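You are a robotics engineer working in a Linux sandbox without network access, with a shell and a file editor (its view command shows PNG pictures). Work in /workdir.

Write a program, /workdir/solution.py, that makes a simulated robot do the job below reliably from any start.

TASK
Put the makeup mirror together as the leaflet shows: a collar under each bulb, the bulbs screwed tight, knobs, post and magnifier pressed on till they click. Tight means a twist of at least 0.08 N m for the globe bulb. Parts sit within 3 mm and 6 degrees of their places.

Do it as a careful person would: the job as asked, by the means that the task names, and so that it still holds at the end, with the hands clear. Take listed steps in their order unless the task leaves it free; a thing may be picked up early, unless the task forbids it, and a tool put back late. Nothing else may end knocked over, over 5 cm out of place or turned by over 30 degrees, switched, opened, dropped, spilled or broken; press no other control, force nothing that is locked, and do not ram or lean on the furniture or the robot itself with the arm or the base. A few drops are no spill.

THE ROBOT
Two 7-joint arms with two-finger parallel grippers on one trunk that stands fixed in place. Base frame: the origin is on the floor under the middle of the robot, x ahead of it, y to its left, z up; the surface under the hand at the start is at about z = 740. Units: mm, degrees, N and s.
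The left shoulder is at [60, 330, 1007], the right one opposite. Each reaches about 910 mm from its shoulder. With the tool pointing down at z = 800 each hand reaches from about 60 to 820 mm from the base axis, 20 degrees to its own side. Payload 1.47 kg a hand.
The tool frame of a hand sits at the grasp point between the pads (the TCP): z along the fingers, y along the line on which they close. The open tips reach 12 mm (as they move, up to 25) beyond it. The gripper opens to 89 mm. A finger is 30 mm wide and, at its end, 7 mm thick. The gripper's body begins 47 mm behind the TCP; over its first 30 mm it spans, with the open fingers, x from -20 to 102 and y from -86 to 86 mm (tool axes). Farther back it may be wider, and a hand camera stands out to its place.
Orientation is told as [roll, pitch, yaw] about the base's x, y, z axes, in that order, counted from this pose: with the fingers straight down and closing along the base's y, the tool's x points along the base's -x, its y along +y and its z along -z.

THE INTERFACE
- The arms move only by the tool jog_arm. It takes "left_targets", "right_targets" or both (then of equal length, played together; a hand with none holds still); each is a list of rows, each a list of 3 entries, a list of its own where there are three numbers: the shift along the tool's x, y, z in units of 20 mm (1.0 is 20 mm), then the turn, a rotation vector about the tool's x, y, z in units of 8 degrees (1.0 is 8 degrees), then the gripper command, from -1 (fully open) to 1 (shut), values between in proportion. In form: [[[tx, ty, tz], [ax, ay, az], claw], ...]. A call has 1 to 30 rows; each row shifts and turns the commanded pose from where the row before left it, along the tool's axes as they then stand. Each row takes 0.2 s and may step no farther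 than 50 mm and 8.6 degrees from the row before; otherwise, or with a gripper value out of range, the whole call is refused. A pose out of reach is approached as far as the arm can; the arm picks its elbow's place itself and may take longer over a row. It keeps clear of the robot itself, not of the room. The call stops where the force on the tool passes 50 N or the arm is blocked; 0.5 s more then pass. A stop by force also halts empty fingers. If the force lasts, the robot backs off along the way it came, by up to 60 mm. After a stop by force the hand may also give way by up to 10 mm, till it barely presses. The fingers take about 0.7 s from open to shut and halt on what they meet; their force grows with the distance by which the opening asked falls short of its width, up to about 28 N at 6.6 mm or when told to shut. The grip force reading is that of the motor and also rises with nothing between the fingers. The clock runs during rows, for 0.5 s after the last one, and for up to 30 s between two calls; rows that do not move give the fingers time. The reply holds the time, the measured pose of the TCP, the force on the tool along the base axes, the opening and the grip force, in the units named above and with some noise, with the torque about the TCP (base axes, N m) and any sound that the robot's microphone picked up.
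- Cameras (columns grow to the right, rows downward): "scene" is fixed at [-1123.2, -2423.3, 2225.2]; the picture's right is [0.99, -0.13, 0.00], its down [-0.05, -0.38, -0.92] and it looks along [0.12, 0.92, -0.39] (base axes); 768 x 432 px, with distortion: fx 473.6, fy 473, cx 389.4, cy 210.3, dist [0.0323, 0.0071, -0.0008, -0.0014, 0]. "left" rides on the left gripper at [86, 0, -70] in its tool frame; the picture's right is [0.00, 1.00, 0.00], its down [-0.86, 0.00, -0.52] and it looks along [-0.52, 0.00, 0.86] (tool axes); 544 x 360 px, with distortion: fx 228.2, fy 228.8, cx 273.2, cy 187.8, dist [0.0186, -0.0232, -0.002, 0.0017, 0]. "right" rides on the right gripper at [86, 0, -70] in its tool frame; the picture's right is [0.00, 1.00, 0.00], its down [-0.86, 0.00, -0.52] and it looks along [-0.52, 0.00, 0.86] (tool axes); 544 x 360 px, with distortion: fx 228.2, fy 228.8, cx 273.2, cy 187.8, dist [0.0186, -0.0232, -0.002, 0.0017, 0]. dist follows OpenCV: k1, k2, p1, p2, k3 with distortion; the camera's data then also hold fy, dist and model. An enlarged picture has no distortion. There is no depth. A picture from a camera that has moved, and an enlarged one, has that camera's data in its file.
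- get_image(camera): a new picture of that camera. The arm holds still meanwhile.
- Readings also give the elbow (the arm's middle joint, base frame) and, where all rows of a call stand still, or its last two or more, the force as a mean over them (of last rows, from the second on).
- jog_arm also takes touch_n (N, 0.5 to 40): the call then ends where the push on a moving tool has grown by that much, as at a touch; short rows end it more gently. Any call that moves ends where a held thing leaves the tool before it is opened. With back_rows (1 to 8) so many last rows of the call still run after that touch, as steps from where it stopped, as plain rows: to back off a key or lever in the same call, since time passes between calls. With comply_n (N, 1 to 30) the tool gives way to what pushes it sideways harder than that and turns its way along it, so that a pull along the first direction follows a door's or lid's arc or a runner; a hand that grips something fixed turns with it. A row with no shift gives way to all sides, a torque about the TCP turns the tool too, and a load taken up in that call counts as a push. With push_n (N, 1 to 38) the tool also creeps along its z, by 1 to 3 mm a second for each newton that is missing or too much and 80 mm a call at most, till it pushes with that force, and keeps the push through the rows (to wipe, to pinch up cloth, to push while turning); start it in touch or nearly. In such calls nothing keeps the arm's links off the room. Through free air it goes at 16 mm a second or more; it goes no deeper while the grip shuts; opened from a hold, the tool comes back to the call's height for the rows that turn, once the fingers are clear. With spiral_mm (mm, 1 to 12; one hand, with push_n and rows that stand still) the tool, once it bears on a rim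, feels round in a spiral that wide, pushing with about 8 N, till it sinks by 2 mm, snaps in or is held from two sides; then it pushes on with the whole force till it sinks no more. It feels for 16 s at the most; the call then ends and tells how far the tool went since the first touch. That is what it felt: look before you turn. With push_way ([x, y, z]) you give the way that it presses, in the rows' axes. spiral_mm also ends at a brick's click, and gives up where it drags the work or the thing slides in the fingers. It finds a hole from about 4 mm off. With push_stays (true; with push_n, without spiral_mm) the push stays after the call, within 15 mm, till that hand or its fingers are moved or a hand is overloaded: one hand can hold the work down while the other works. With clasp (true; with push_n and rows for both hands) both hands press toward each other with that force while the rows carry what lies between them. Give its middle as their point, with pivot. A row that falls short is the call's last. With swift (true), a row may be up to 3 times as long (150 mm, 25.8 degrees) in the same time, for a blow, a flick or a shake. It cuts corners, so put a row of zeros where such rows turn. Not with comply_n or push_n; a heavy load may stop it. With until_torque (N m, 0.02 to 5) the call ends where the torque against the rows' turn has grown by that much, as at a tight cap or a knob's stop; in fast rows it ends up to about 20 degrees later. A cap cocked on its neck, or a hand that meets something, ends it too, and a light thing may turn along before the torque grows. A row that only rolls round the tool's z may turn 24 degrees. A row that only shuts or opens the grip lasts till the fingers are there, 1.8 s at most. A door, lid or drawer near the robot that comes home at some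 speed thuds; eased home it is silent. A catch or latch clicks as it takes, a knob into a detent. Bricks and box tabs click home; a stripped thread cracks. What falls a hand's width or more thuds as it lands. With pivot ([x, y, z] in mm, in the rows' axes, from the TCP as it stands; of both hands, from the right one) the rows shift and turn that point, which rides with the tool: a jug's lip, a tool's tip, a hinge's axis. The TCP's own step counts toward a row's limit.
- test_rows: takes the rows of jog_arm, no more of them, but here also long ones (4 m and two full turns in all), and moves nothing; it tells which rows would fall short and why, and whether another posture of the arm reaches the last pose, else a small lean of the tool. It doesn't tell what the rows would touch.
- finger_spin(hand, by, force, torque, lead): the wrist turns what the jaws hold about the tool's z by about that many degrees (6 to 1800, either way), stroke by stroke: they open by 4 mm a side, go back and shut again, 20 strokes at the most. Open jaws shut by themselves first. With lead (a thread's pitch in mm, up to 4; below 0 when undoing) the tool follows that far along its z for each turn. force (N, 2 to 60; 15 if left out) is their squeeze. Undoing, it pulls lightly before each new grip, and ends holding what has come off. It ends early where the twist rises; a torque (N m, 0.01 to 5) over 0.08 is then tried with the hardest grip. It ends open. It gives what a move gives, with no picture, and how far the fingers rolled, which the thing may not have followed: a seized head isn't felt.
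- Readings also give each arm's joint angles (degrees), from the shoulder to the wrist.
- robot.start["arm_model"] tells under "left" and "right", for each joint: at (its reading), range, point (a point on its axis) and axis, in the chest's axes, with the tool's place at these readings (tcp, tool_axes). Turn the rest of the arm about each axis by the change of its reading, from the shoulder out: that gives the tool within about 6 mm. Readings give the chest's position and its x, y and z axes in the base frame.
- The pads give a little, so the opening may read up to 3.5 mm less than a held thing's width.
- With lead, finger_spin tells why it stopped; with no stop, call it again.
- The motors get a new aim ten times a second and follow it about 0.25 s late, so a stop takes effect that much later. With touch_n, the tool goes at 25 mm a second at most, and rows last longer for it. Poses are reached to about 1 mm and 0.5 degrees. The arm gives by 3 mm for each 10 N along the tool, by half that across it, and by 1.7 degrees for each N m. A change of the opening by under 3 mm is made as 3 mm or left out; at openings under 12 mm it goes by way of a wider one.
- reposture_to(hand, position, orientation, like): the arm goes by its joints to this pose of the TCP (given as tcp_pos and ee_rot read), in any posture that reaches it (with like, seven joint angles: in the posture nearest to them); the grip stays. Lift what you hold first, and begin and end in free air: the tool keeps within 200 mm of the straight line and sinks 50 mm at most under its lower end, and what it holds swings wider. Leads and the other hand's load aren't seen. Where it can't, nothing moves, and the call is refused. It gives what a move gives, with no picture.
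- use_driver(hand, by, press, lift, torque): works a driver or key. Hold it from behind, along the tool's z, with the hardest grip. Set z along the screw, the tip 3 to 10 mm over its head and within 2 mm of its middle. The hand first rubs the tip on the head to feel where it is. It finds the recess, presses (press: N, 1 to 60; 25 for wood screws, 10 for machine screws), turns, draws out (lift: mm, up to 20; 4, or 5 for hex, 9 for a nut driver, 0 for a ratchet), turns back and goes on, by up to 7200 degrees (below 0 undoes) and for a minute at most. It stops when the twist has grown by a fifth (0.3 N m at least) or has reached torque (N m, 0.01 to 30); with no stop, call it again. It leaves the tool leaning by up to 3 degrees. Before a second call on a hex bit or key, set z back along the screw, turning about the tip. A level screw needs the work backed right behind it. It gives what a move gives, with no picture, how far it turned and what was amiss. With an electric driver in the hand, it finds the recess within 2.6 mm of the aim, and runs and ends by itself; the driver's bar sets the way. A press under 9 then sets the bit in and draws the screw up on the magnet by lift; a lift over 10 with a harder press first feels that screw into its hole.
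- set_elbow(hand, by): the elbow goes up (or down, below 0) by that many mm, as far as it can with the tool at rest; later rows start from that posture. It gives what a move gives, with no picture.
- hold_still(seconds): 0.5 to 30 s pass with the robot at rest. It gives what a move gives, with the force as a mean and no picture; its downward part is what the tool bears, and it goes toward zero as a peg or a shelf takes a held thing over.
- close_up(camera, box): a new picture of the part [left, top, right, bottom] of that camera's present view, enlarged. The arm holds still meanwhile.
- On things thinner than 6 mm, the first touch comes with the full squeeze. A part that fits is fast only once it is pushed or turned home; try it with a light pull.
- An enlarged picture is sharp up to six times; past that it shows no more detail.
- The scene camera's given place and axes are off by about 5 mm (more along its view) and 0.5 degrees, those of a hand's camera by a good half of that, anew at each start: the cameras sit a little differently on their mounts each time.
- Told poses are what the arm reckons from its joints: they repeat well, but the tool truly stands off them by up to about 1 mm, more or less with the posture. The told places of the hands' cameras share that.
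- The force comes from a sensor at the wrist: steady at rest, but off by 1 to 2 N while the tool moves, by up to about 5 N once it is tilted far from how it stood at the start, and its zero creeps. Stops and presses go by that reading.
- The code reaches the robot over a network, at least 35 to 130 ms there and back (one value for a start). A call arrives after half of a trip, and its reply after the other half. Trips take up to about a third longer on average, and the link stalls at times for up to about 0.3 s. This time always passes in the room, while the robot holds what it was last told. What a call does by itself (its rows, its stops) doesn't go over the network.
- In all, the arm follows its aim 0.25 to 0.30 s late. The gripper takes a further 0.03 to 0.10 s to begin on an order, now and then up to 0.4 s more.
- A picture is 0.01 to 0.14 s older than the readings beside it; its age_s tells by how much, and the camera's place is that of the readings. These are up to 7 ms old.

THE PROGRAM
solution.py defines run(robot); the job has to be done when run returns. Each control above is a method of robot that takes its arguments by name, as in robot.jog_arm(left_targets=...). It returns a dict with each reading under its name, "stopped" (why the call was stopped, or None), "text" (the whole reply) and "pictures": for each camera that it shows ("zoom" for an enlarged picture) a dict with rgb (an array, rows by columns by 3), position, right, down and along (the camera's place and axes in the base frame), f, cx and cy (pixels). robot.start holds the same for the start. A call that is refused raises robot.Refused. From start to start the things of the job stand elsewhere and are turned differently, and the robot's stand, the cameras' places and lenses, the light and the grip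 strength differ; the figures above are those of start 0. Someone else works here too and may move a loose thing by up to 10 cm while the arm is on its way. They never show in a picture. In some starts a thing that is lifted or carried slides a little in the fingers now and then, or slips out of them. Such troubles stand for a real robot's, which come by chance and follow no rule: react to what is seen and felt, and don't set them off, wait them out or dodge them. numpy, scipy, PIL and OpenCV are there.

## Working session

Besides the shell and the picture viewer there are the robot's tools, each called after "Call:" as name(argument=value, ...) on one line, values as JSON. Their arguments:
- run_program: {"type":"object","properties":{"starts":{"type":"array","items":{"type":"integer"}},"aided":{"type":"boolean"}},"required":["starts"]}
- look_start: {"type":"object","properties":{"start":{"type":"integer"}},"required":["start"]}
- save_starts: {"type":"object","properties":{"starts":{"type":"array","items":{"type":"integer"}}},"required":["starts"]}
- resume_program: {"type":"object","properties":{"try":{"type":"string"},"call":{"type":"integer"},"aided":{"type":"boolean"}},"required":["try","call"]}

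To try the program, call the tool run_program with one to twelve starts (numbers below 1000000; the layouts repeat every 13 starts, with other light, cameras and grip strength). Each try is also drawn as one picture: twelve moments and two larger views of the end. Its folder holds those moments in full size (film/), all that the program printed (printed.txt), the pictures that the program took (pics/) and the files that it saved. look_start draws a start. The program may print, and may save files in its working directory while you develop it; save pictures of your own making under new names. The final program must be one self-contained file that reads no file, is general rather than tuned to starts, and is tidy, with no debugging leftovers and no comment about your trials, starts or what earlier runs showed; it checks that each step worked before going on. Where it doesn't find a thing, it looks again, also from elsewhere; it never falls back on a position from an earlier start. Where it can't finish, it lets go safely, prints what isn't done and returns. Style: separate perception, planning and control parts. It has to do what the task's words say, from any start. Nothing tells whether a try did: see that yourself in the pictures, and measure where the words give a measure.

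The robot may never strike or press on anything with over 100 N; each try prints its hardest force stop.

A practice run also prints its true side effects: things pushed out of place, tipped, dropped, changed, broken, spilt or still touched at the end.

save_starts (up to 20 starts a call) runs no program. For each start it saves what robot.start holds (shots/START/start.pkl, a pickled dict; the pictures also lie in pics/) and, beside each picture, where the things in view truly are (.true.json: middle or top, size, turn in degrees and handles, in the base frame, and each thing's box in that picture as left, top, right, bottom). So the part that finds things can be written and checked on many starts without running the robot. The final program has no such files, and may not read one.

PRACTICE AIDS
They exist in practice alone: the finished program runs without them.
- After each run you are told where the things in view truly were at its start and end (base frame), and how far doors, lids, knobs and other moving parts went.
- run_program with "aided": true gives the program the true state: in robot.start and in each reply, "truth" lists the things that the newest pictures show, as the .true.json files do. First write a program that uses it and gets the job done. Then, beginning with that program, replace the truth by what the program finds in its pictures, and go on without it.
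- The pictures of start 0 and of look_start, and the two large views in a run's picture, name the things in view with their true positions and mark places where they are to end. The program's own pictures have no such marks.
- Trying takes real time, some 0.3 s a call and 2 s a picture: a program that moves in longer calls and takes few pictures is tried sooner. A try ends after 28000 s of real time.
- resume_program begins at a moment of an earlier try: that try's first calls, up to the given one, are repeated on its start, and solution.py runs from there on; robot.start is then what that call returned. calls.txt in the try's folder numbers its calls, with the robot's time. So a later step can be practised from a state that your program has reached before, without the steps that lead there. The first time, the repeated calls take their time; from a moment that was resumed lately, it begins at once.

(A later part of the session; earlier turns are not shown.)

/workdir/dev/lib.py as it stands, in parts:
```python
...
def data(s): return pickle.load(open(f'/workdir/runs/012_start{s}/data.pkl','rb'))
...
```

View /tmp/z.png

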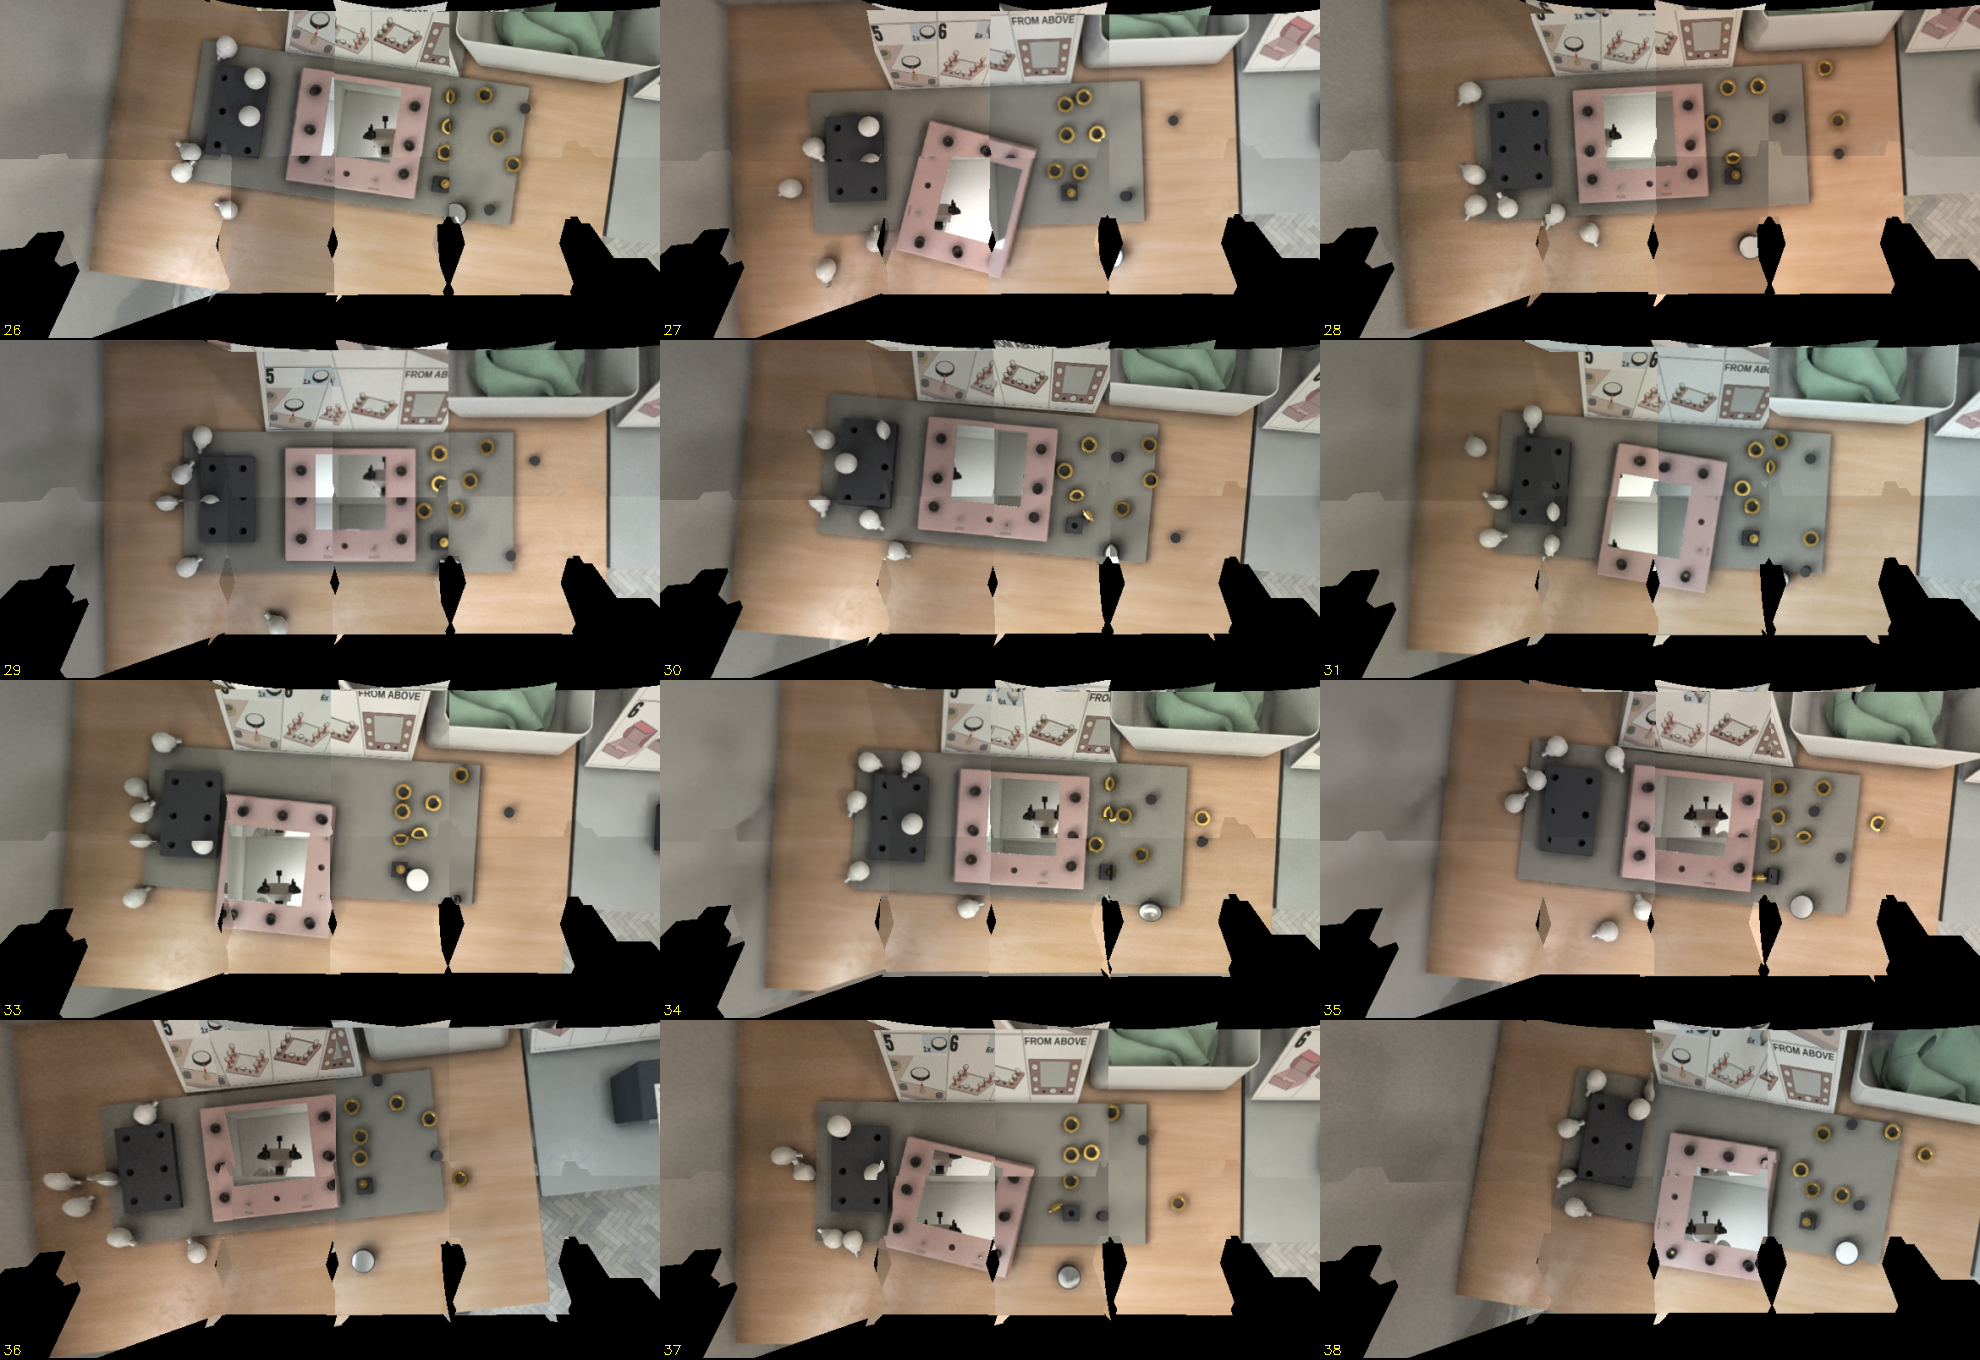

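```bash
cd /workdir; wc -l dev/src/*; cat dev/src/00_head.py dev/src/10_shapes.py dev/src/12_hand.py dev/src/14_things.py
```

```text
   69 dev/src/00_head.py
   90 dev/src/10_shapes.py
   15 dev/src/12_hand.py
   15 dev/src/14_things.py
  188 dev/src/20_view.py
  377 total
"""Put the makeup mirror together: collars, knobs, post, magnifier, bulbs.

The file has four parts: the geometry of the things and of the hand, the
perception, the planning, and the control that carries the plans out.
Lengths are in mm, angles in degrees, forces in N, torques in N m.
"""
import math
from dataclasses import dataclass, field

import cv2
import numpy as np
from scipy import ndimage
from scipy.spatial.transform import Rotation

UP = np.array([0., 0., 1.])
TOOL_DOWN = np.diag([-1., 1., -1.])
HANDS = ('left', 'right')


def unit(v):
    v = np.asarray(v, float)
    return v / np.maximum(np.linalg.norm(v, axis=-1, keepdims=True), 1e-12)


def turn(axis, degrees):
    return Rotation.from_rotvec(unit(axis) * math.radians(degrees)).as_matrix()


def angle(a, b):
    return math.degrees(math.acos(np.clip(unit(a) @ unit(b), -1, 1)))


def swing(a, b):
    """The smallest rotation that takes direction a to direction b."""
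    axis = np.cross(a, b)
    return turn(axis if np.linalg.norm(axis) > 1e-9 else np.cross(a, [0.6, 0.8, 0.]), angle(a, b))


class Pose:
    """A rigid frame; `a @ b` chains two frames and `a(points)` maps points out of the frame."""

    def __init__(self, p=(0, 0, 0), R=None):
        self.p = np.array(p, float)
        self.R = np.eye(3) if R is None else np.array(R, float)

    @staticmethod
    def along(p, axis):
        return Pose(p, swing(UP, axis))

    @property
    def axis(self):
        return self.R[:, 2]

    def __call__(self, points):
        return np.asarray(points, float) @ self.R.T + self.p

    def __matmul__(self, other):
        return Pose(self(other.p), self.R @ other.R)

    def inverse(self):
        return Pose(-self.R.T @ self.p, self.R.T)

    def shifted(self, by):
        return Pose(self.p + by, self.R)

    def turned(self, R, about):
        return Pose(about + R @ (self.p - about), R @ self.R)


# ------------------------------------------------------------------ geometry

class Turned:
    """A solid of revolution about z, given by its section (radius, height), counter-clockwise."""
    CELL = 0.1

    def __init__(self, section, smooth=()):
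        self.section = np.array(section, float)
        self.radius = self.section[:, 0].max()
        self.low, self.high = self.section[:, 1].min(), self.section[:, 1].max()
        self.run = np.roll(self.section, -1, 0) - self.section
        self.normals = unit(self.run[:, ::-1] * [1, -1])
        self.smooth = smooth
        corners = np.round((self.section - [0, self.low]) / self.CELL).astype(np.int32)
        solid = cv2.fillPoly(np.zeros(corners.max(0)[::-1] + 2, np.uint8), [corners], 1)
        solid = np.hstack([solid[:, :0:-1], solid])
        self.solid = ndimage.binary_erosion(solid, iterations=2)[:, solid.shape[1] // 2:]

    def contains(self, points):
        row = np.round((points[..., 2] - self.low) / self.CELL).astype(int)
        col = np.round(np.hypot(points[..., 0], points[..., 1]) / self.CELL).astype(int)
        return self.solid[np.clip(row, 0, len(self.solid) - 1), np.minimum(col, self.solid.shape[1] - 1)]

    def hides(self, points, eye):
        """Whether the solid stands between each of the points and the eye."""
        rays = unit(eye - points)
        centre = np.array([0, 0, (self.low + self.high) / 2])
        size = math.hypot(self.radius, (self.high - self.low) / 2)
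        middle = ((centre - points) * rays).sum(1)
        steps = np.maximum(middle[:, None] + np.linspace(-size, size, int(3 * size)), 0)
        return self.contains(points[:, None] + steps[..., None] * rays[:, None]).any(1)

    def contour(self, eye, spacing):
        """Points and tangents of the rims and limbs that an eye sees."""
        reach, bearing = math.hypot(eye[0], eye[1]), math.atan2(eye[1], eye[0])
        points, tangents = [], []
        for i, (r, h) in enumerate(self.section):
            if r > 0:
                a = bearing + np.linspace(0, 2 * np.pi, max(12, int(2 * np.pi * r / spacing)), endpoint=False)
                front = [nr * (reach * np.cos(a - bearing) - r) + nh * (eye[2] - h) > 0
                         for nr, nh in self.normals[[i - 1, i]]]
                a = a[front[0] ^ front[1] if i in self.smooth else front[0] | front[1]]
                points.append(np.c_[r * np.cos(a), r * np.sin(a), np.full(len(a), h)])
                tangents.append(np.c_[-np.sin(a), np.cos(a), np.zeros(len(a))])
            (nr, nh), (dr, dh) = self.normals[i], self.run[i]
            if nr > 0.05 and abs(r - nh * (eye[2] - h) / nr) < reach:
                count = max(1, round(math.hypot(dr, dh) / spacing))
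                share = (np.arange(count) + 0.5) / count
                for side in (1, -1):
                    a = bearing + side * math.acos((r - nh * (eye[2] - h) / nr) / reach)
                    line = np.array([dr * math.cos(a), dr * math.sin(a), dh])
                    points.append([r * math.cos(a), r * math.sin(a), h] + share[:, None] * line)
                    tangents.append(np.tile(unit(line), (count, 1)))
        points, tangents = np.vstack(points), np.vstack(tangents)
        seen = ~self.hides(points, eye)
        return points[seen], tangents[seen]


class Wires:
    """Straight edges, each given by its two ends."""

    def __init__(self, segments):
        self.segments = np.array(segments, float)

    def contour(self, eye, spacing):
        points, tangents = [], []
        for a, b in self.segments:
            count = max(2, int(min(np.linalg.norm(b - a), 40) / spacing))
            points.append(a + (b - a) * ((np.arange(count) + 0.5) / count)[:, None])
            tangents.append(np.tile(unit(b - a), (count, 1)))
        return np.vstack(points), np.vstack(tangents)


class Group:
    """Shapes that stand at fixed offsets from one another."""

    def __init__(self, members):
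        self.members = [(shape, np.array(offset, float)) for shape, offset in members]

    def contour(self, eye, spacing):
        found = [(shape.contour(eye - offset, spacing), offset) for shape, offset in self.members]
        return np.vstack([c[0] + offset for c, offset in found]), np.vstack([c[1] for c, _ in found])


def ring(radius, height=0., sides=36):
    a = np.linspace(0, 2 * np.pi, sides + 1)
    corners = np.c_[radius * np.cos(a), radius * np.sin(a), np.full(sides + 1, height)]
    return Wires(np.stack([corners[:-1], corners[1:]], 1))


def tip_depth(opening):
    """How far the finger tips reach beyond the tool point."""
    return np.interp(opening, [0, 8, 27, 36, 44, 53, 67, 89], [24.4, 25.3, 25.1, 24.6, 23.7, 22.5, 19.7, 12.5])


def finger_boxes(opening):
    """Boxes (two corners, tool axes) that cover the fingers and their links."""
    half, tip = opening / 2, tip_depth(opening)
    right = [([-16.5, half - 0.5, tip - 43], [16.5, half + 8, tip + 0.5]),
             ([-16.5, half, tip - 60], [16.5, half + 14, tip - 8]),
             ([-19, half - 4, tip - 100], [19, half + 30, tip - 38])]
    boxes = [np.array(box, float) for box in right]
    return boxes + [np.sort(box * [1, -1, 1], 0) for box in boxes]


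FINGER_EDGES = Wires([np.array(edge) * [1, side, 1] for side in (1, -1) for edge in (
    [(-10.7, 44.45, 10.9), (13.3, 44.45, 10.9)], [(-14.2, 44.45, 6.9), (-14.2, 44.45, -13.1)],
    [(16.3, 47.45, 9.8), (16.3, 50.45, 9.8)], [(16.3, 51.45, 7.8), (16.3, 51.45, -4.2)])])
FINGER_EDGES.is_hand = True

COLLAR = Turned([(12.7, 0), (17.2, 0), (18, 0.8), (18, 12.2), (17.2, 13), (12.7, 13), (11.2, 11.5), (11.2, 1.5)])
KNOB = Turned([(0, 0), (11.9, 0), (11.9, 15.1), (11.1, 15.9), (0, 15.9)])
POST = Turned([(0, 0), (5, 0), (6, 1), (6, 10), (9, 10), (9, 26), (4, 26), (4, 33), (3, 34), (0, 34)])
MAGNIFIER = Turned([(0, 0), (16, 0), (16, 9.8), (26, 9.8), (27, 10.8), (27, 19), (26, 20), (24.2, 20), (0, 20)],
                   smooth=(2, 3, 4, 5, 6))
BULB = Turned([(0, 0), (3.5, 0), (6, 2), (6, 15), (9.2, 16), (13.1, 24.8), (17.2, 28.8), (20, 35), (20, 46.6),
               (17, 53.7), (12, 58.4), (5.5, 60.8), (0, 61.3)], smooth=(1, 2, 4, 5, 6, 7, 8, 9, 10, 11))
SOCKET = Turned([(7.2, 1), (8.2, 0), (11, 0), (11, 13), (10, 14), (8.6, 14), (7.2, 12.6)], smooth=(0, 1))
SHAFT = Turned([(0, 0), (3, 0), (3, 9.1), (2.1, 10), (0, 10)])
```

```bash
cd /workdir; cat dev/src/20_view.py; cat dev/lib.py; cat dev/kin0.py
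```

```text
# ---------------------------------------------------------------- perception

class View:
    """A picture together with the place of the camera and of the hand that took it."""

    def __init__(self, picture, told_mount, mount, opening):
        self.tool = camera_pose(picture) @ told_mount.inverse()
        self.camera = self.tool @ mount
        self.opening = opening
        self.rgb = picture['rgb']
        self.height, self.width = self.rgb.shape[:2]
        self.focal = np.array([picture['f'], picture.get('fy', picture['f'])])
        self.centre = np.array([picture['cx'], picture['cy']])
        self.dist = np.array(picture.get('dist', np.zeros(5)), float)
        self.tone = cv2.GaussianBlur(np.log(self.rgb.astype(np.float32) + 30), (0, 0), 1.1)
        self.slopes = [cv2.Sobel(self.tone, -1, dx, 1 - dx, scale=1 / 8) for dx in (1, 0)]

    def project(self, points):
        local = (np.asarray(points, float) - self.camera.p) @ self.camera.R
        flat = local[..., :2] / np.maximum(local[..., 2:], 1e-3)
        if self.dist.any():
            k1, k2, p1, p2, k3 = self.dist
            x, y = flat[..., 0], flat[..., 1]
            r2 = np.minimum(x * x + y * y, 2.5)
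            gain = 1 + r2 * (k1 + r2 * (k2 + r2 * k3))
            flat = np.stack([x * gain + 2 * p1 * x * y + p2 * (r2 + 2 * x * x),
                             y * gain + 2 * p2 * x * y + p1 * (r2 + 2 * y * y)], -1)
        return flat * self.focal + self.centre

    def on_level(self, pixel, z):
        """The point at height z that a pixel shows."""
        flat = cv2.undistortPoints(np.reshape((pixel - self.centre) / self.focal, (1, 1, 2)), np.eye(3), self.dist)
        ray = self.camera.R @ [*flat.ravel(), 1]
        return self.camera.p + ray * (z - self.camera.p[2]) / min(ray[2], -1e-3)

    def scale(self, points):
        """Pixels per mm at these points."""
        return self.focal[0] / np.maximum((points - self.camera.p) @ self.camera.axis, 1)

    def inside(self, pixels, margin=2):
        return ((pixels > margin) & (pixels < [self.width - 1 - margin, self.height - 1 - margin])).all(-1)

    def behind_fingers(self, points):
        to_tool = self.tool.inverse()
        eye = to_tool(self.camera.p)
        rays = to_tool(points) - eye
        rays = np.where(np.abs(rays) < 1e-9, 1e-9, rays)
        hidden = np.zeros(rays.shape[:-1], bool)
        for low, high in finger_boxes(self.opening):
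            a, b = (low - eye) / rays, (high - eye) / rays
            enter, leave = np.minimum(a, b).max(-1), np.maximum(a, b).min(-1)
            hidden |= (enter < leave) & (enter < 1)
        return hidden

    def sees(self, points):
        return self.inside(self.project(points)) & ~self.behind_fingers(points)

    def edge_strength(self, pixels, normals):
        """How fast the colour changes across the normals, with edges that run another way played down."""
        du, dv = (sample(s, pixels) for s in self.slopes)
        across = ((du * normals[..., :1] + dv * normals[..., 1:]) ** 2).sum(-1)
        total = (du * du + dv * dv).sum(-1) + 1e-9
        return np.sqrt(across) * (across / total) ** 2


def camera_pose(picture):
    axes = np.array([picture['right'], picture['down'], picture['along']]).T
    return Pose(picture['position'], Rotation.from_matrix(axes).as_matrix())


def sample(image, pixels):
    pixels = np.clip(pixels, -10, 1e4).astype(np.float32)
    return cv2.remap(image, pixels[..., 0], pixels[..., 1], cv2.INTER_LINEAR, borderMode=cv2.BORDER_REPLICATE)


def saturate(strength):
    """Edge strength as a figure from 0 (grain) to 1 (a clear edge)."""
    return strength ** 2 / (strength ** 2 + 0.02 ** 2)


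class Outline:
    """The contour of a shape at a pose, as far as one view shows it."""

    def __init__(self, view, shape, pose, spacing=0.8, screens=()):
        local, tangents = shape.contour(pose.inverse()(view.camera.p), spacing)
        points, tangents = pose(local), tangents @ pose.R.T
        keep = view.inside(view.project(points))
        if getattr(shape, 'is_hand', False) is False:
            keep &= ~view.behind_fingers(points)
        for other, place in screens:
            back = place.inverse()
            keep[keep] = ~other.hides(back(points[keep]), back(view.camera.p))
        self.view, self.points, self.share = view, points[keep], keep.mean() if len(keep) else 0
        self.pixels = view.project(self.points)
        self.normals = unit(view.project(self.points + 0.1 * tangents[keep]) - self.pixels)[:, ::-1] * [1, -1]

    def match(self, width):
        """For each point: how far along its normal the nearest edge lies (mm), and how sure that is."""
        scale = self.view.scale(self.points)
        reach = int(2.5 * width * scale.mean()) + 2
        steps = np.arange(-reach, reach + 1.)
        strength = self.view.edge_strength(self.pixels[:, None] + steps[:, None] * self.normals[:, None],
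                                           self.normals[:, None])
        before, here, after = strength[:, :-2], strength[:, 1:-1], strength[:, 2:]
        peak = (here >= before) & (here > after)
        fraction = np.clip(0.5 * (after - before) / np.maximum(2 * here - before - after, 1e-9), -1, 1)
        offsets = (steps[1:-1] + fraction) / scale[:, None]
        weights = peak * saturate(here) * np.exp(-0.5 * (offsets / np.maximum(width, 0.6 / scale[:, None])) ** 2)
        best = np.arange(len(weights)), weights.argmax(1)
        return offsets[best], weights[best]

    def jacobian(self, pivot):
        """How a shift and a turn about the pivot move each point along its normal (mm)."""
        across = self.normals @ self.view.camera.R[:, :2].T
        rays = self.points - self.view.camera.p
        rays /= (rays @ self.view.camera.axis)[:, None]
        gradient = across - (across * rays).sum(1, keepdims=True) * self.view.camera.axis
        return np.hstack([gradient, np.cross(self.points - pivot, gradient)])


@dataclass
class Fit:
    pose: Pose
    score: float
    share: float = 1.


def fit_contour(views, shape, pose, shift, tilt, widths=(1., .6, .35, .2, .2), screens=(), spacing=0.8, spin=1e-3):
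    """Move a shape till its contour lies on the edges of the views.

    `shift` (mm along the base axes), `tilt` and `spin` (degrees) tell how far the given pose is trusted.
    """
    prior = np.diag(1 / np.r_[np.broadcast_to(shift, 3), np.radians([tilt, tilt, spin])] ** 2)
    prior[3:, 3:] = pose.R @ prior[3:, 3:] @ pose.R.T
    moved, score, share = np.zeros(6), 0, 0
    for width in widths:
        outlines = [Outline(v, shape, pose, spacing, screens) for v in views]
        outlines = [o for o in outlines if len(o.points) > 5]
        if not outlines:
            return Fit(pose, 0, 0)
        offsets, weights = np.hstack([o.match(width) for o in outlines])
        rows = np.vstack([o.jacobian(pose.p) for o in outlines])
        step, trust = np.zeros(6), weights
        for _ in range(3):
            weighted = rows * (trust / (4 * width ** 2))[:, None]
            step = np.linalg.solve(weighted.T @ rows + prior, weighted.T @ offsets - prior @ moved)
            trust = weights / (1 + ((offsets - rows @ step) / (0.6 * width)) ** 2)
        moved += step
        pose = Pose(pose.p + step[:3], Rotation.from_rotvec(step[3:]).as_matrix() @ pose.R)
        score, share = weights.mean(), max(o.share for o in outlines)
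    return Fit(pose, score, share)


class Sweep:
    """Slides contours over a picture to find where they lie on its edges."""
    WAYS = 12

    def __init__(self, view, near):
        self.view = view
        self.shrink = min(1., 1.6 / view.scale(near))
        tone = cv2.resize(view.tone, None, fx=self.shrink, fy=self.shrink, interpolation=cv2.INTER_AREA)
        du, dv = (cv2.Sobel(tone, -1, dx, 1 - dx, scale=1 / 8) for dx in (1, 0))
        total = (du * du + dv * dv).sum(-1) + 1e-9
        self.maps = []
        for a in np.arange(self.WAYS) * np.pi / self.WAYS:
            across = ((du * np.cos(a) + dv * np.sin(a)) ** 2).sum(-1)
            edges = saturate(0.5 * np.sqrt(across) * (across / total) ** 3).astype(np.float32)
            self.maps.append(cv2.GaussianBlur(edges, (0, 0), 0.8))

    def best(self, shape, pose, radius, screens=(), spacing=1.6):
        """The pose, slid on its level by up to about `radius`, that meets most edges."""
        outline = Outline(self.view, shape, pose, spacing, screens)
        if len(outline.points) < 8:
            return Fit(pose, 0, 0)
        reach = int(radius * self.view.scale(pose.p) * self.shrink) + 1
        spots = np.round((outline.pixels + 0.5) * self.shrink - 0.5).astype(int)
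        ways = np.round(np.arctan2(*outline.normals.T[::-1]) / np.pi * self.WAYS).astype(int) % self.WAYS
        total = np.zeros((2 * reach + 1, 2 * reach + 1), np.float32)
        for (u, v), way in zip(spots, ways):
            patch = self.maps[way][max(v - reach, 0):v + reach + 1, max(u - reach, 0):u + reach + 1]
            top, left = max(reach - v, 0), max(reach - u, 0)
            total[top:top + patch.shape[0], left:left + patch.shape[1]] += patch
        row, col = np.unravel_index(total.argmax(), total.shape)
        middle = outline.points.mean(0)
        pixel = self.view.project(middle) + np.array([col - reach, row - reach]) / self.shrink
        return Fit(pose.shifted(self.view.on_level(pixel, middle[2]) - middle), total.max() / len(spots), outline.share)


import glob,json,pickle,os,sys
_src=''.join(open(f).read() for f in sorted(glob.glob('/workdir/dev/src/*.py')))
open('/tmp/all_src.py','w').write(_src)
exec(compile(_src,'/tmp/all_src.py','exec'))
NOM=Pose([86,0,-70],Rotation.from_matrix(np.array([[0,1,0],[-.856,0,-.517],[-.517,0,.856]]).T).as_matrix())
def loadpic(png):
    d=json.load(open(png[:-4]+'.json')); d['rgb']=cv2.imread(png)[:,:,::-1].copy(); return d
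def overlay(view,items,scale=1,crop=None):
    im=cv2.resize(view.rgb[:,:,::-1],None,fx=scale,fy=scale,interpolation=cv2.INTER_CUBIC).copy(); allp=[]
    for it in items:
        o=Outline(view,it[0],it[1],screens=it[2] if len(it)>2 else ())
        if len(o.points)<2: continue
        off,w=o.match(.2)
        for (u,v),ww in zip((o.pixels+.5)*scale-.5,w): cv2.circle(im,(int(round(u)),int(round(v))),1,(0,255,0) if ww>.4 else (0,0,255),-1); allp.append((u,v))
    if crop and allp:
        a=np.array(allp); lo=np.maximum(a.min(0)-crop,0).astype(int); hi=(a.max(0)+crop).astype(int); im=im[lo[1]:hi[1],lo[0]:hi[0]]
    return im[::-1,::-1].copy()
def sheet(ims,cols,out='/tmp/z.png',cell=(400,330),labels=None):
    cs=[]
    for i,im in enumerate(ims):
        s=min(cell[0]/im.shape[1],cell[1]/im.shape[0]); im=cv2.resize(im,None,fx=s,fy=s,interpolation=cv2.INTER_AREA); c=np.zeros((cell[1],cell[0],3),np.uint8); c[:im.shape[0],:im.shape[1]]=im[:cell[1],:cell[0]]
        if labels: cv2.putText(c,str(labels[i]),(3,cell[1]-6),0,.45,(0,255,255),1)
        cs.append(c)
    while len(cs)%cols: cs.append(cs[0]*0)
    cv2.imwrite(out,np.vstack([np.hstack(cs[i:i+cols]) for i in range(0,len(cs),cols)]))
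def V(png,op=89): return View(loadpic(png),NOM,NOM,op)
def tune(d,ev,steps=(1,.5,.2,.2,.1),keys=None):
    s,fs=ev(d,None)
    for st in steps:
        for key in keys or d:
            for sg in (1,-1):
                while True:
                    e=dict(d); e[key]=round(d[key]+sg*st,2)
                    try: s2,f2=ev(e,fs)
                    except Exception: break
                    if s2<=s: break
                    d,s,fs=e,s2,f2
    return d,s,fs
STARTS=[26,27,28,29,30,31,33,34,35,36,37,38]
def data(s): return pickle.load(open(f'/workdir/runs/012_start{s}/data.pkl','rb'))
def told(D,h):
    st=D['start']; return Pose(st[h+'_tcp_pos'],Rotation.from_euler('xyz',st[h+'_ee_rot'],degrees=True).as_matrix()@TOOL_DOWN).inverse()@camera_pose(st['pictures'][h])
np.set_printoptions(precision=2,suppress=True,linewidth=200)
def calib(vs):
    sh=FINGER_EDGES; sw=[Sweep(v,v.tool.p) for v in vs]; out=[]
    for dz in (-6,-3,0,3,6):
        st=vs[0].tool.shifted(dz*unit(vs[0].tool.p-vs[0].camera.p))
        p=np.mean([s.best(sh,st,9,spacing=.8).pose.p for s in sw],0)
        out.append(fit_contour(vs,sh,Pose(p,st.R),4,.35,widths=(2,1.5,1,.6,.3,.2,.15),spin=.35))
    f=max(out,key=lambda f:f.score); return f.pose.inverse()@vs[0].camera
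def load(s):
    D=data(s); D['told']={h:told(D,h) for h in HANDS}; D['mount']={h:calib([View(p,D['told'][h],D['told'][h],89) for p in D['fingers'][h]]) for h in HANDS}
    D['V']=lambda p,h: View(p,D['told'][h],D['mount'][h],89)
    for v in D['views']: v['v']=D['V'](v['pic'],v['hand'])
    M=[t for t in D['truth'] if t['name']=='makeup mirror'][0]; D['M']=Pose([*M['centre'][:2],775],turn(UP,M['yaw']))
    return D
def rot_z(a):
    c, s = np.cos(a), np.sin(a); o, l = np.zeros_like(c), np.ones_like(c)
    return np.stack([np.stack([c, -s, o], -1), np.stack([s, c, o], -1), np.stack([o, o, l], -1)], -2)
def rot_y(a):
    c, s = np.cos(a), np.sin(a); o, l = np.zeros_like(c), np.ones_like(c)
    return np.stack([np.stack([c, o, s], -1), np.stack([o, l, o], -1), np.stack([-s, o, c], -1)], -2)
class Kin:
    def __init__(self, start, hand):
        m = start['arm_model'][hand]
        rot, shift, points, axes = np.eye(3), np.zeros(3), [], []
        for point, axis, at in zip(np.array(m['point']), np.array(m['axis']), np.radians(m['at'])):
            points.append(rot @ point + shift); axes.append(rot @ axis)
            turn = Rot.from_rotvec(-at * axis / np.linalg.norm(axis)).as_matrix()
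            shift = shift + rot @ (point - turn @ point); rot = rot @ turn
        flat = np.array([1., 0., 1.])
        self.shoulder = points[1] + np.array(start['chest position'])
        self.upper = (points[3] - points[1]) * flat
        self.fore = (points[5] - points[3]) * flat
        self.hand = (rot @ m['tcp'] + shift - points[5]) * flat
        self.tool = np.round(rot @ np.array(m['tool_axes']).T)
        self.sign = np.round(np.array(axes).sum(1))
        self.low, self.high = np.array(m['range']).T
    def forward(self, q):
        a = np.radians(np.asarray(q, float) * self.sign)
        r3 = rot_z(a[..., 0]) @ rot_y(a[..., 1]) @ rot_z(a[..., 2])
        r4 = r3 @ rot_y(a[..., 3])
        r6 = r4 @ rot_z(a[..., 4]) @ rot_y(a[..., 5])
        elbow = self.shoulder + r3 @ self.upper
        wrist = elbow + r4 @ self.fore
        return wrist + r6 @ self.hand, r6 @ rot_z(a[..., 6]) @ self.tool, elbow, wrist
    def postures(self, p, R, step=4.):
        a7 = np.radians(np.arange(-172, 172.1, step))
        r6 = R @ self.tool.T @ rot_z(-a7)
        d = p - r6 @ self.hand - self.shoulder
        lu, lf = np.linalg.norm(self.upper), np.linalg.norm(self.fore)
        cosine = ((d * d).sum(1) - lu * lu - lf * lf) / (2 * lu * lf)
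        ok = np.abs(cosine) < 1
        a7, r6, d, cosine = a7[ok], r6[ok], d[ok], cosine[ok]
        q4 = np.arccos(cosine) + np.arctan2(self.upper[0], self.upper[2]) - np.arctan2(self.fore[0], self.fore[2])
        d4 = rot_y(-q4) @ self.upper + self.fore
        d6 = np.einsum('nji,nj->ni', r6, d)
        ratio = d4[:, 2] / np.hypot(d6[:, 0], d6[:, 2])
        ok = np.abs(ratio) < 1
        a7, r6, d, q4, d4, d6, ratio = (v[ok] for v in (a7, r6, d, q4, d4, d6, ratio))
        out = []
        for side in (1, -1):
            q6 = -np.arctan2(d6[:, 0], d6[:, 2]) + side * np.arccos(ratio)
            r5 = r6 @ rot_y(-q6)
            d5 = np.einsum('nji,nj->ni', r5, d)
            a5 = np.arctan2(-d5[:, 1] * np.sign(d4[:, 0]), d5[:, 0] * np.sign(d4[:, 0]))
            r3 = r5 @ rot_z(-a5) @ rot_y(-q4)
            for s in (1, -1):
                q2 = s * np.arccos(np.clip(r3[:, 2, 2], -1, 1))
                a1 = np.arctan2(s * r3[:, 1, 2], s * r3[:, 0, 2])
                a3 = np.arctan2(s * r3[:, 2, 1], -s * r3[:, 2, 0])
                out.append(np.stack([a1, q2, a3, q4, a5, q6, a7], 1))
        q = (np.degrees(np.vstack(out)) * self.sign + 180) % 360 - 180
        return q[((q > self.low + 3) & (q < self.high - 3)).all(1)]
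    def cost(self, q):
        near = np.minimum(q - self.low, self.high - q)
        return (np.maximum(0, 20 - near) ** 2).sum(-1) / 200 + (q[..., 2] / 50) ** 2 + (q[..., 4] / 70) ** 2 + (np.maximum(0, 50 - q[..., 3]) / 12) ** 2 + (q[..., 0] / 120) ** 2
    def best(self, p, R):
        q = self.postures(np.array(p, float), R)
        if not len(q): return None, np.inf
        c = self.cost(q); i = np.argmin(c)
        return q[i], c[i]
```

```bash
cd /workdir; cat solution.py | tail -80; ls runs/012_start26 runs/012_start26/pics | head -40; python3 - <<'E'
exec(open('/workdir/dev/lib.py').read())
D=data(26)
for t in D['truth']: print({k:v for k,v in t.items() if k not in('box',)})
print(D['start'].keys())
E
```

```text
        q4 = np.arccos(cosine) + np.arctan2(self.upper[0], self.upper[2]) - np.arctan2(self.fore[0], self.fore[2])
        d4 = rot_y(-q4) @ self.upper + self.fore
        d6 = np.einsum('nji,nj->ni', r6, d)
        ratio = d4[:, 2] / np.hypot(d6[:, 0], d6[:, 2])
        ok = np.abs(ratio) < 1
        a7, r6, d, q4, d4, d6, ratio = (v[ok] for v in (a7, r6, d, q4, d4, d6, ratio))
        out = []
        for side in (1, -1):
            q6 = -np.arctan2(d6[:, 0], d6[:, 2]) + side * np.arccos(ratio)
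            r5 = r6 @ rot_y(-q6)
            d5 = np.einsum('nji,nj->ni', r5, d)
            a5 = np.arctan2(-d5[:, 1] * np.sign(d4[:, 0]), d5[:, 0] * np.sign(d4[:, 0]))
            r3 = r5 @ rot_z(-a5) @ rot_y(-q4)
            for s in (1, -1):
                q2 = s * np.arccos(np.clip(r3[:, 2, 2], -1, 1))
                a1 = np.arctan2(s * r3[:, 1, 2], s * r3[:, 0, 2])
                a3 = np.arctan2(s * r3[:, 2, 1], -s * r3[:, 2, 0])
                out.append(np.stack([a1, q2, a3, q4, a5, q6, a7], 1))
        q = (np.degrees(np.vstack(out)) * self.sign + 180) % 360 - 180
        return q[((q > self.low + 3) & (q < self.high - 3)).all(1)]
    def cost(self, q):
        near = np.minimum(q - self.low, self.high - q)
        return (np.maximum(0, 20 - near) ** 2).sum(-1) / 200 + (q[..., 2] / 50) ** 2 + (q[..., 4] / 70) ** 2 + (np.maximum(0, 50 - q[..., 3]) / 12) ** 2 + (q[..., 0] / 120) ** 2
    def best(self, p, R):
        q = self.postures(np.array(p, float), R)
        if not len(q): return None, np.inf
        c = self.cost(q); i = np.argmin(c)
        return q[i], c[i]
def go(b,h,p,rpy):
    R=rpy2R(rpy) if np.ndim(rpy)==1 else rpy
    q,c=Kin(b.r.start,h).best(p,R)
    if q is None: return False
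    try: b.last=b.r.reposture_to(hand=h,position=[float(x) for x in p],orientation=R2rpy(R).tolist(),like=q.tolist())
    except b.r.Refused: return False
    b.last=b.r.hold_still(seconds=0.5); return True
def camgoto(b,h,cam,target,yaw):
    d=np.array(target,float)-cam; d/=np.linalg.norm(d)
    R=rpy2R([0,31.1,yaw])
    a=R@np.array([-.517,0,.856]); ax=np.cross(a,d); R=Rot.from_rotvec(ax/max(1e-9,np.linalg.norm(ax))*np.arcsin(np.linalg.norm(ax))).as_matrix()@R
    return go(b,h,np.array(cam)-R@[86,0,-70],R)
def uv(b,h,P):
    p,R=b.pose(h); pic=dict(b.r.start['pictures'][h]); pic['position']=p+R@[86,0,-70]; pic['right']=R@[0,1,0]; pic['down']=R@[-.856,0,-.517]; pic['along']=R@[-.517,0,.856]
    return proj(pic,P)[0],(np.array(P)-pic['position'])@pic['along']
def zoom(b,h,P,half):
    (u,v),d=uv(b,h,P); hh=max(30,half/d*228)
    if not(15<u<530 and 15<v<345 and d>0): return None
    u=np.clip(u,hh*1.5,544-hh*1.5); v=np.clip(v,hh,360-hh)
    return b.r.close_up(camera=h,box=[int(x) for x in (u-hh*1.5,v-hh,u+hh*1.5,v+hh)])['pictures']['zoom']
def run(robot):
    b=Bot(robot)
    out={'start':{k:v for k,v in robot.start.items()},'views':[],'fingers':{},'calib':{'left':[],'right':[]},'side':[]}
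    things=list(robot.start['truth']); done=[]
    M=[t for t in things if t['name']=='makeup mirror'][0]; RM=Rot.from_euler('z',M['yaw'],degrees=True).as_matrix()
    feats=[np.array([*M['centre'][:2],782])+RM@[x,y,0] for x,y in [(sx*120.5,yy) for sx in (1,-1) for yy in (-81.5,0,81.5)]+[(62,-102),(-62,-102),(0,-97)]]
    for h,s in (('right',-1),('left',1)): go(b,h,[300,s*(240 if s>0 else 330),1000],[0,0,180])
    for h,s in (('right',-1),('left',1)):
        views=[((540,-150,1060),(540,-150)),((720,-150,1060),(720,-150)),((720,-450,1060),(720,-450)),((540,-450,1060),(540,-450))] if s<0 else [((540,100,1060),(540,100)),((720,100,1060),(720,100)),((700,200,1080),(720,380)),((540,200,1080),(540,380))]
        for i,(cam,t) in enumerate(views):
            camgoto(b,h,np.array(cam,float),[*t,745],180)
            r=b.pic(h); V=dict(pic=r['pictures'][h],hand=h,zooms=[]); out['views'].append(V)
            for t in r['truth']:
                if not any(np.linalg.norm(np.array(t['centre'])-o['centre'])<8 for o in things): things.append(t)
            for t in things:
                (u,v),d=uv(b,h,t['centre'])
                if t['name'] in ('makeup mirror','board') or t in done or not(70<u<475 and 30<v<260) or (v>205 and (150<u<215 or 330<u<395)): continue
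                done.append(t); V['zooms'].append((t,zoom(b,h,t['centre'],42)))
            if i==(3 if s<0 else 0): out['fingers'][h]=[b.pic(h,box)['pictures']['zoom'] for box in ([130,215,250,295],[297,215,417,295])]
        f=min(feats[:6],key=lambda f:np.hypot(f[0]-60,f[1]-s*330)); near=sorted(feats,key=lambda g:np.linalg.norm(g-f))[:4]
        for rpy in ([0,0,180],[0,0,100],[0,0,260],[0,25,180],[0,-25,180-s*40]):
            if go(b,h,f+[0,0,75],rpy): out['calib'][h].append([z for z in (zoom(b,h,g,16) for g in near[:3]) if z])
        if M['centre'][:2]==[613,-63]:
            if s<0:
                for c,t in (((462+150,-291-60,850),(462,-291,760)),((524+60,-273-110,830),(524,-273,772))):
                    if camgoto(b,h,np.array(c,float)+[0,0,60],t,180): out['side'].append(zoom(b,h,t,30))
            else:
                for t in ((473,303,769),(615,351,760),(690,315,769)):
                    if camgoto(b,h,np.array(t,float)+[0,0,200],t,180): out['side'].append(zoom(b,h,t,34))
        go(b,h,[300,s*(240 if s>0 else 330),1000],[0,0,180])
    out['truth']=things
    pickle.dump(out,open('data.pkl','wb'))
runs/012_start26:
calls.txt
data.pkl
film
film.png
pics
printed.txt
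solution.py

runs/012_start26/pics:
000_left.json
000_left.png
000_right.json
000_right.png
000_scene.json
000_scene.png
008_right.json
008_right.png
009_zoom.json
009_zoom.png
010_zoom.json
010_zoom.png
011_zoom.json
011_zoom.png
012_zoom.json
012_zoom.png
013_zoom.json
013_zoom.png
017_right.json
017_right.png
018_zoom.json
018_zoom.png
019_zoom.json
019_zoom.png
022_right.json
022_right.png
023_zoom.json
023_zoom.png
024_zoom.json
024_zoom.png
{'name': 'makeup mirror', 'centre': [681.0, -81.0, 769.0], 'size': [304.0, 260.0, 40.0], 'yaw': -98.0, 'tilt': 0, 'foot_top_z': [749.0, 789.0]}
{'name': 'bulb collar', 'centre': [635.0, -285.0, 755.0], 'size': [36.0, 36.0, 13.0], 'yaw': -98.0, 'tilt': 0, 'foot_top_z': [749.0, 762.0]}
{'name': 'bulb collar', 'centre': [609.0, -453.0, 755.0], 'size': [36.0, 36.0, 13.0], 'yaw': 5.0, 'tilt': 0, 'foot_top_z': [749.0, 762.0]}
{'name': 'bulb collar', 'centre': [702.0, -295.0, 755.0], 'size': [36.0, 36.0, 13.0], 'yaw': -98.0, 'tilt': 0, 'foot_top_z': [749.0, 762.0]}
{'name': 'bulb collar', 'centre': [678.0, -418.0, 755.0], 'size': [36.0, 36.0, 13.0], 'yaw': -138.0, 'tilt': 0, 'foot_top_z': [749.0, 762.0]}
{'name': 'bulb collar', 'centre': [769.0, -304.0, 755.0], 'size': [36.0, 36.0, 13.0], 'yaw': -98.0, 'tilt': 0, 'foot_top_z': [749.0, 762.0]}
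{'name': 'bulb collar', 'centre': [773.0, -389.0, 755.0], 'size': [36.0, 36.0, 13.0], 'yaw': 114.0, 'tilt': 0, 'foot_top_z': [749.0, 762.0]}
{'name': 'globe bulb', 'centre': [651.0, 310.0, 769.0], 'size': [40.0, 40.0, 61.0], 'yaw': 122.0, 'tilt': 90, 'foot_top_z': [749.0, 789.0]}
{'name': 'globe bulb', 'centre': [726.0, 160.0, 784.0], 'size': [40.0, 40.0, 61.0], 'yaw': -98.0, 'tilt': 0, 'foot_top_z': [753.0, 814.0]}
{'name': 'globe bulb', 'centre': [800.0, 149.0, 784.0], 'size': [40.0, 40.0, 61.0], 'yaw': -98.0, 'tilt': 0, 'foot_top_z': [753.0, 814.0]}
{'name': 'globe bulb', 'centre': [511.0, 225.0, 757.0], 'size': [40.0, 40.0, 61.0], 'yaw': 180.0, 'tilt': 70, 'foot_top_z': [720.0, 794.0]}
{'name': 'globe bulb', 'centre': [596.0, 314.0, 769.0], 'size': [40.0, 40.0, 61.0], 'yaw': -47.0, 'tilt': 90, 'foot_top_z': [749.0, 789.0]}
{'name': 'globe bulb', 'centre': [868.0, 221.0, 769.0], 'size': [40.0, 40.0, 61.0], 'yaw': 144.0, 'tilt': 90, 'foot_top_z': [749.0, 789.0]}
{'name': 'control knob', 'centre': [506.0, -400.0, 757.0], 'size': [24.0, 24.0, 16.0], 'yaw': -89.0, 'tilt': 0, 'foot_top_z': [749.0, 765.0]}
{'name': 'control knob', 'centre': [742.0, -479.0, 757.0], 'size': [24.0, 24.0, 16.0], 'yaw': -31.0, 'tilt': 0, 'foot_top_z': [749.0, 765.0]}
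{'name': 'magnifier post', 'centre': [563.0, -277.0, 770.0], 'size': [18.0, 18.0, 34.0], 'yaw': -98.0, 'tilt': 0, 'foot_top_z': [753.0, 787.0]}
dict_keys(['stopped', 'text', 'time', 'left_tcp_pos', 'left_ee_rot', 'left_contact_force', 'left_ft_torque', 'left_gripper_width', 'left_gripper_force', 'left_joint angles', 'left_elbow', 'right_tcp_pos', 'right_ee_rot', 'right_contact_force', 'right_ft_torque', 'right_gripper_width', 'right_gripper_force', 'right_joint angles', 'right_elbow', 'chest position', 'chest axes', 'truth', 'pictures', 'arm_model'])
```

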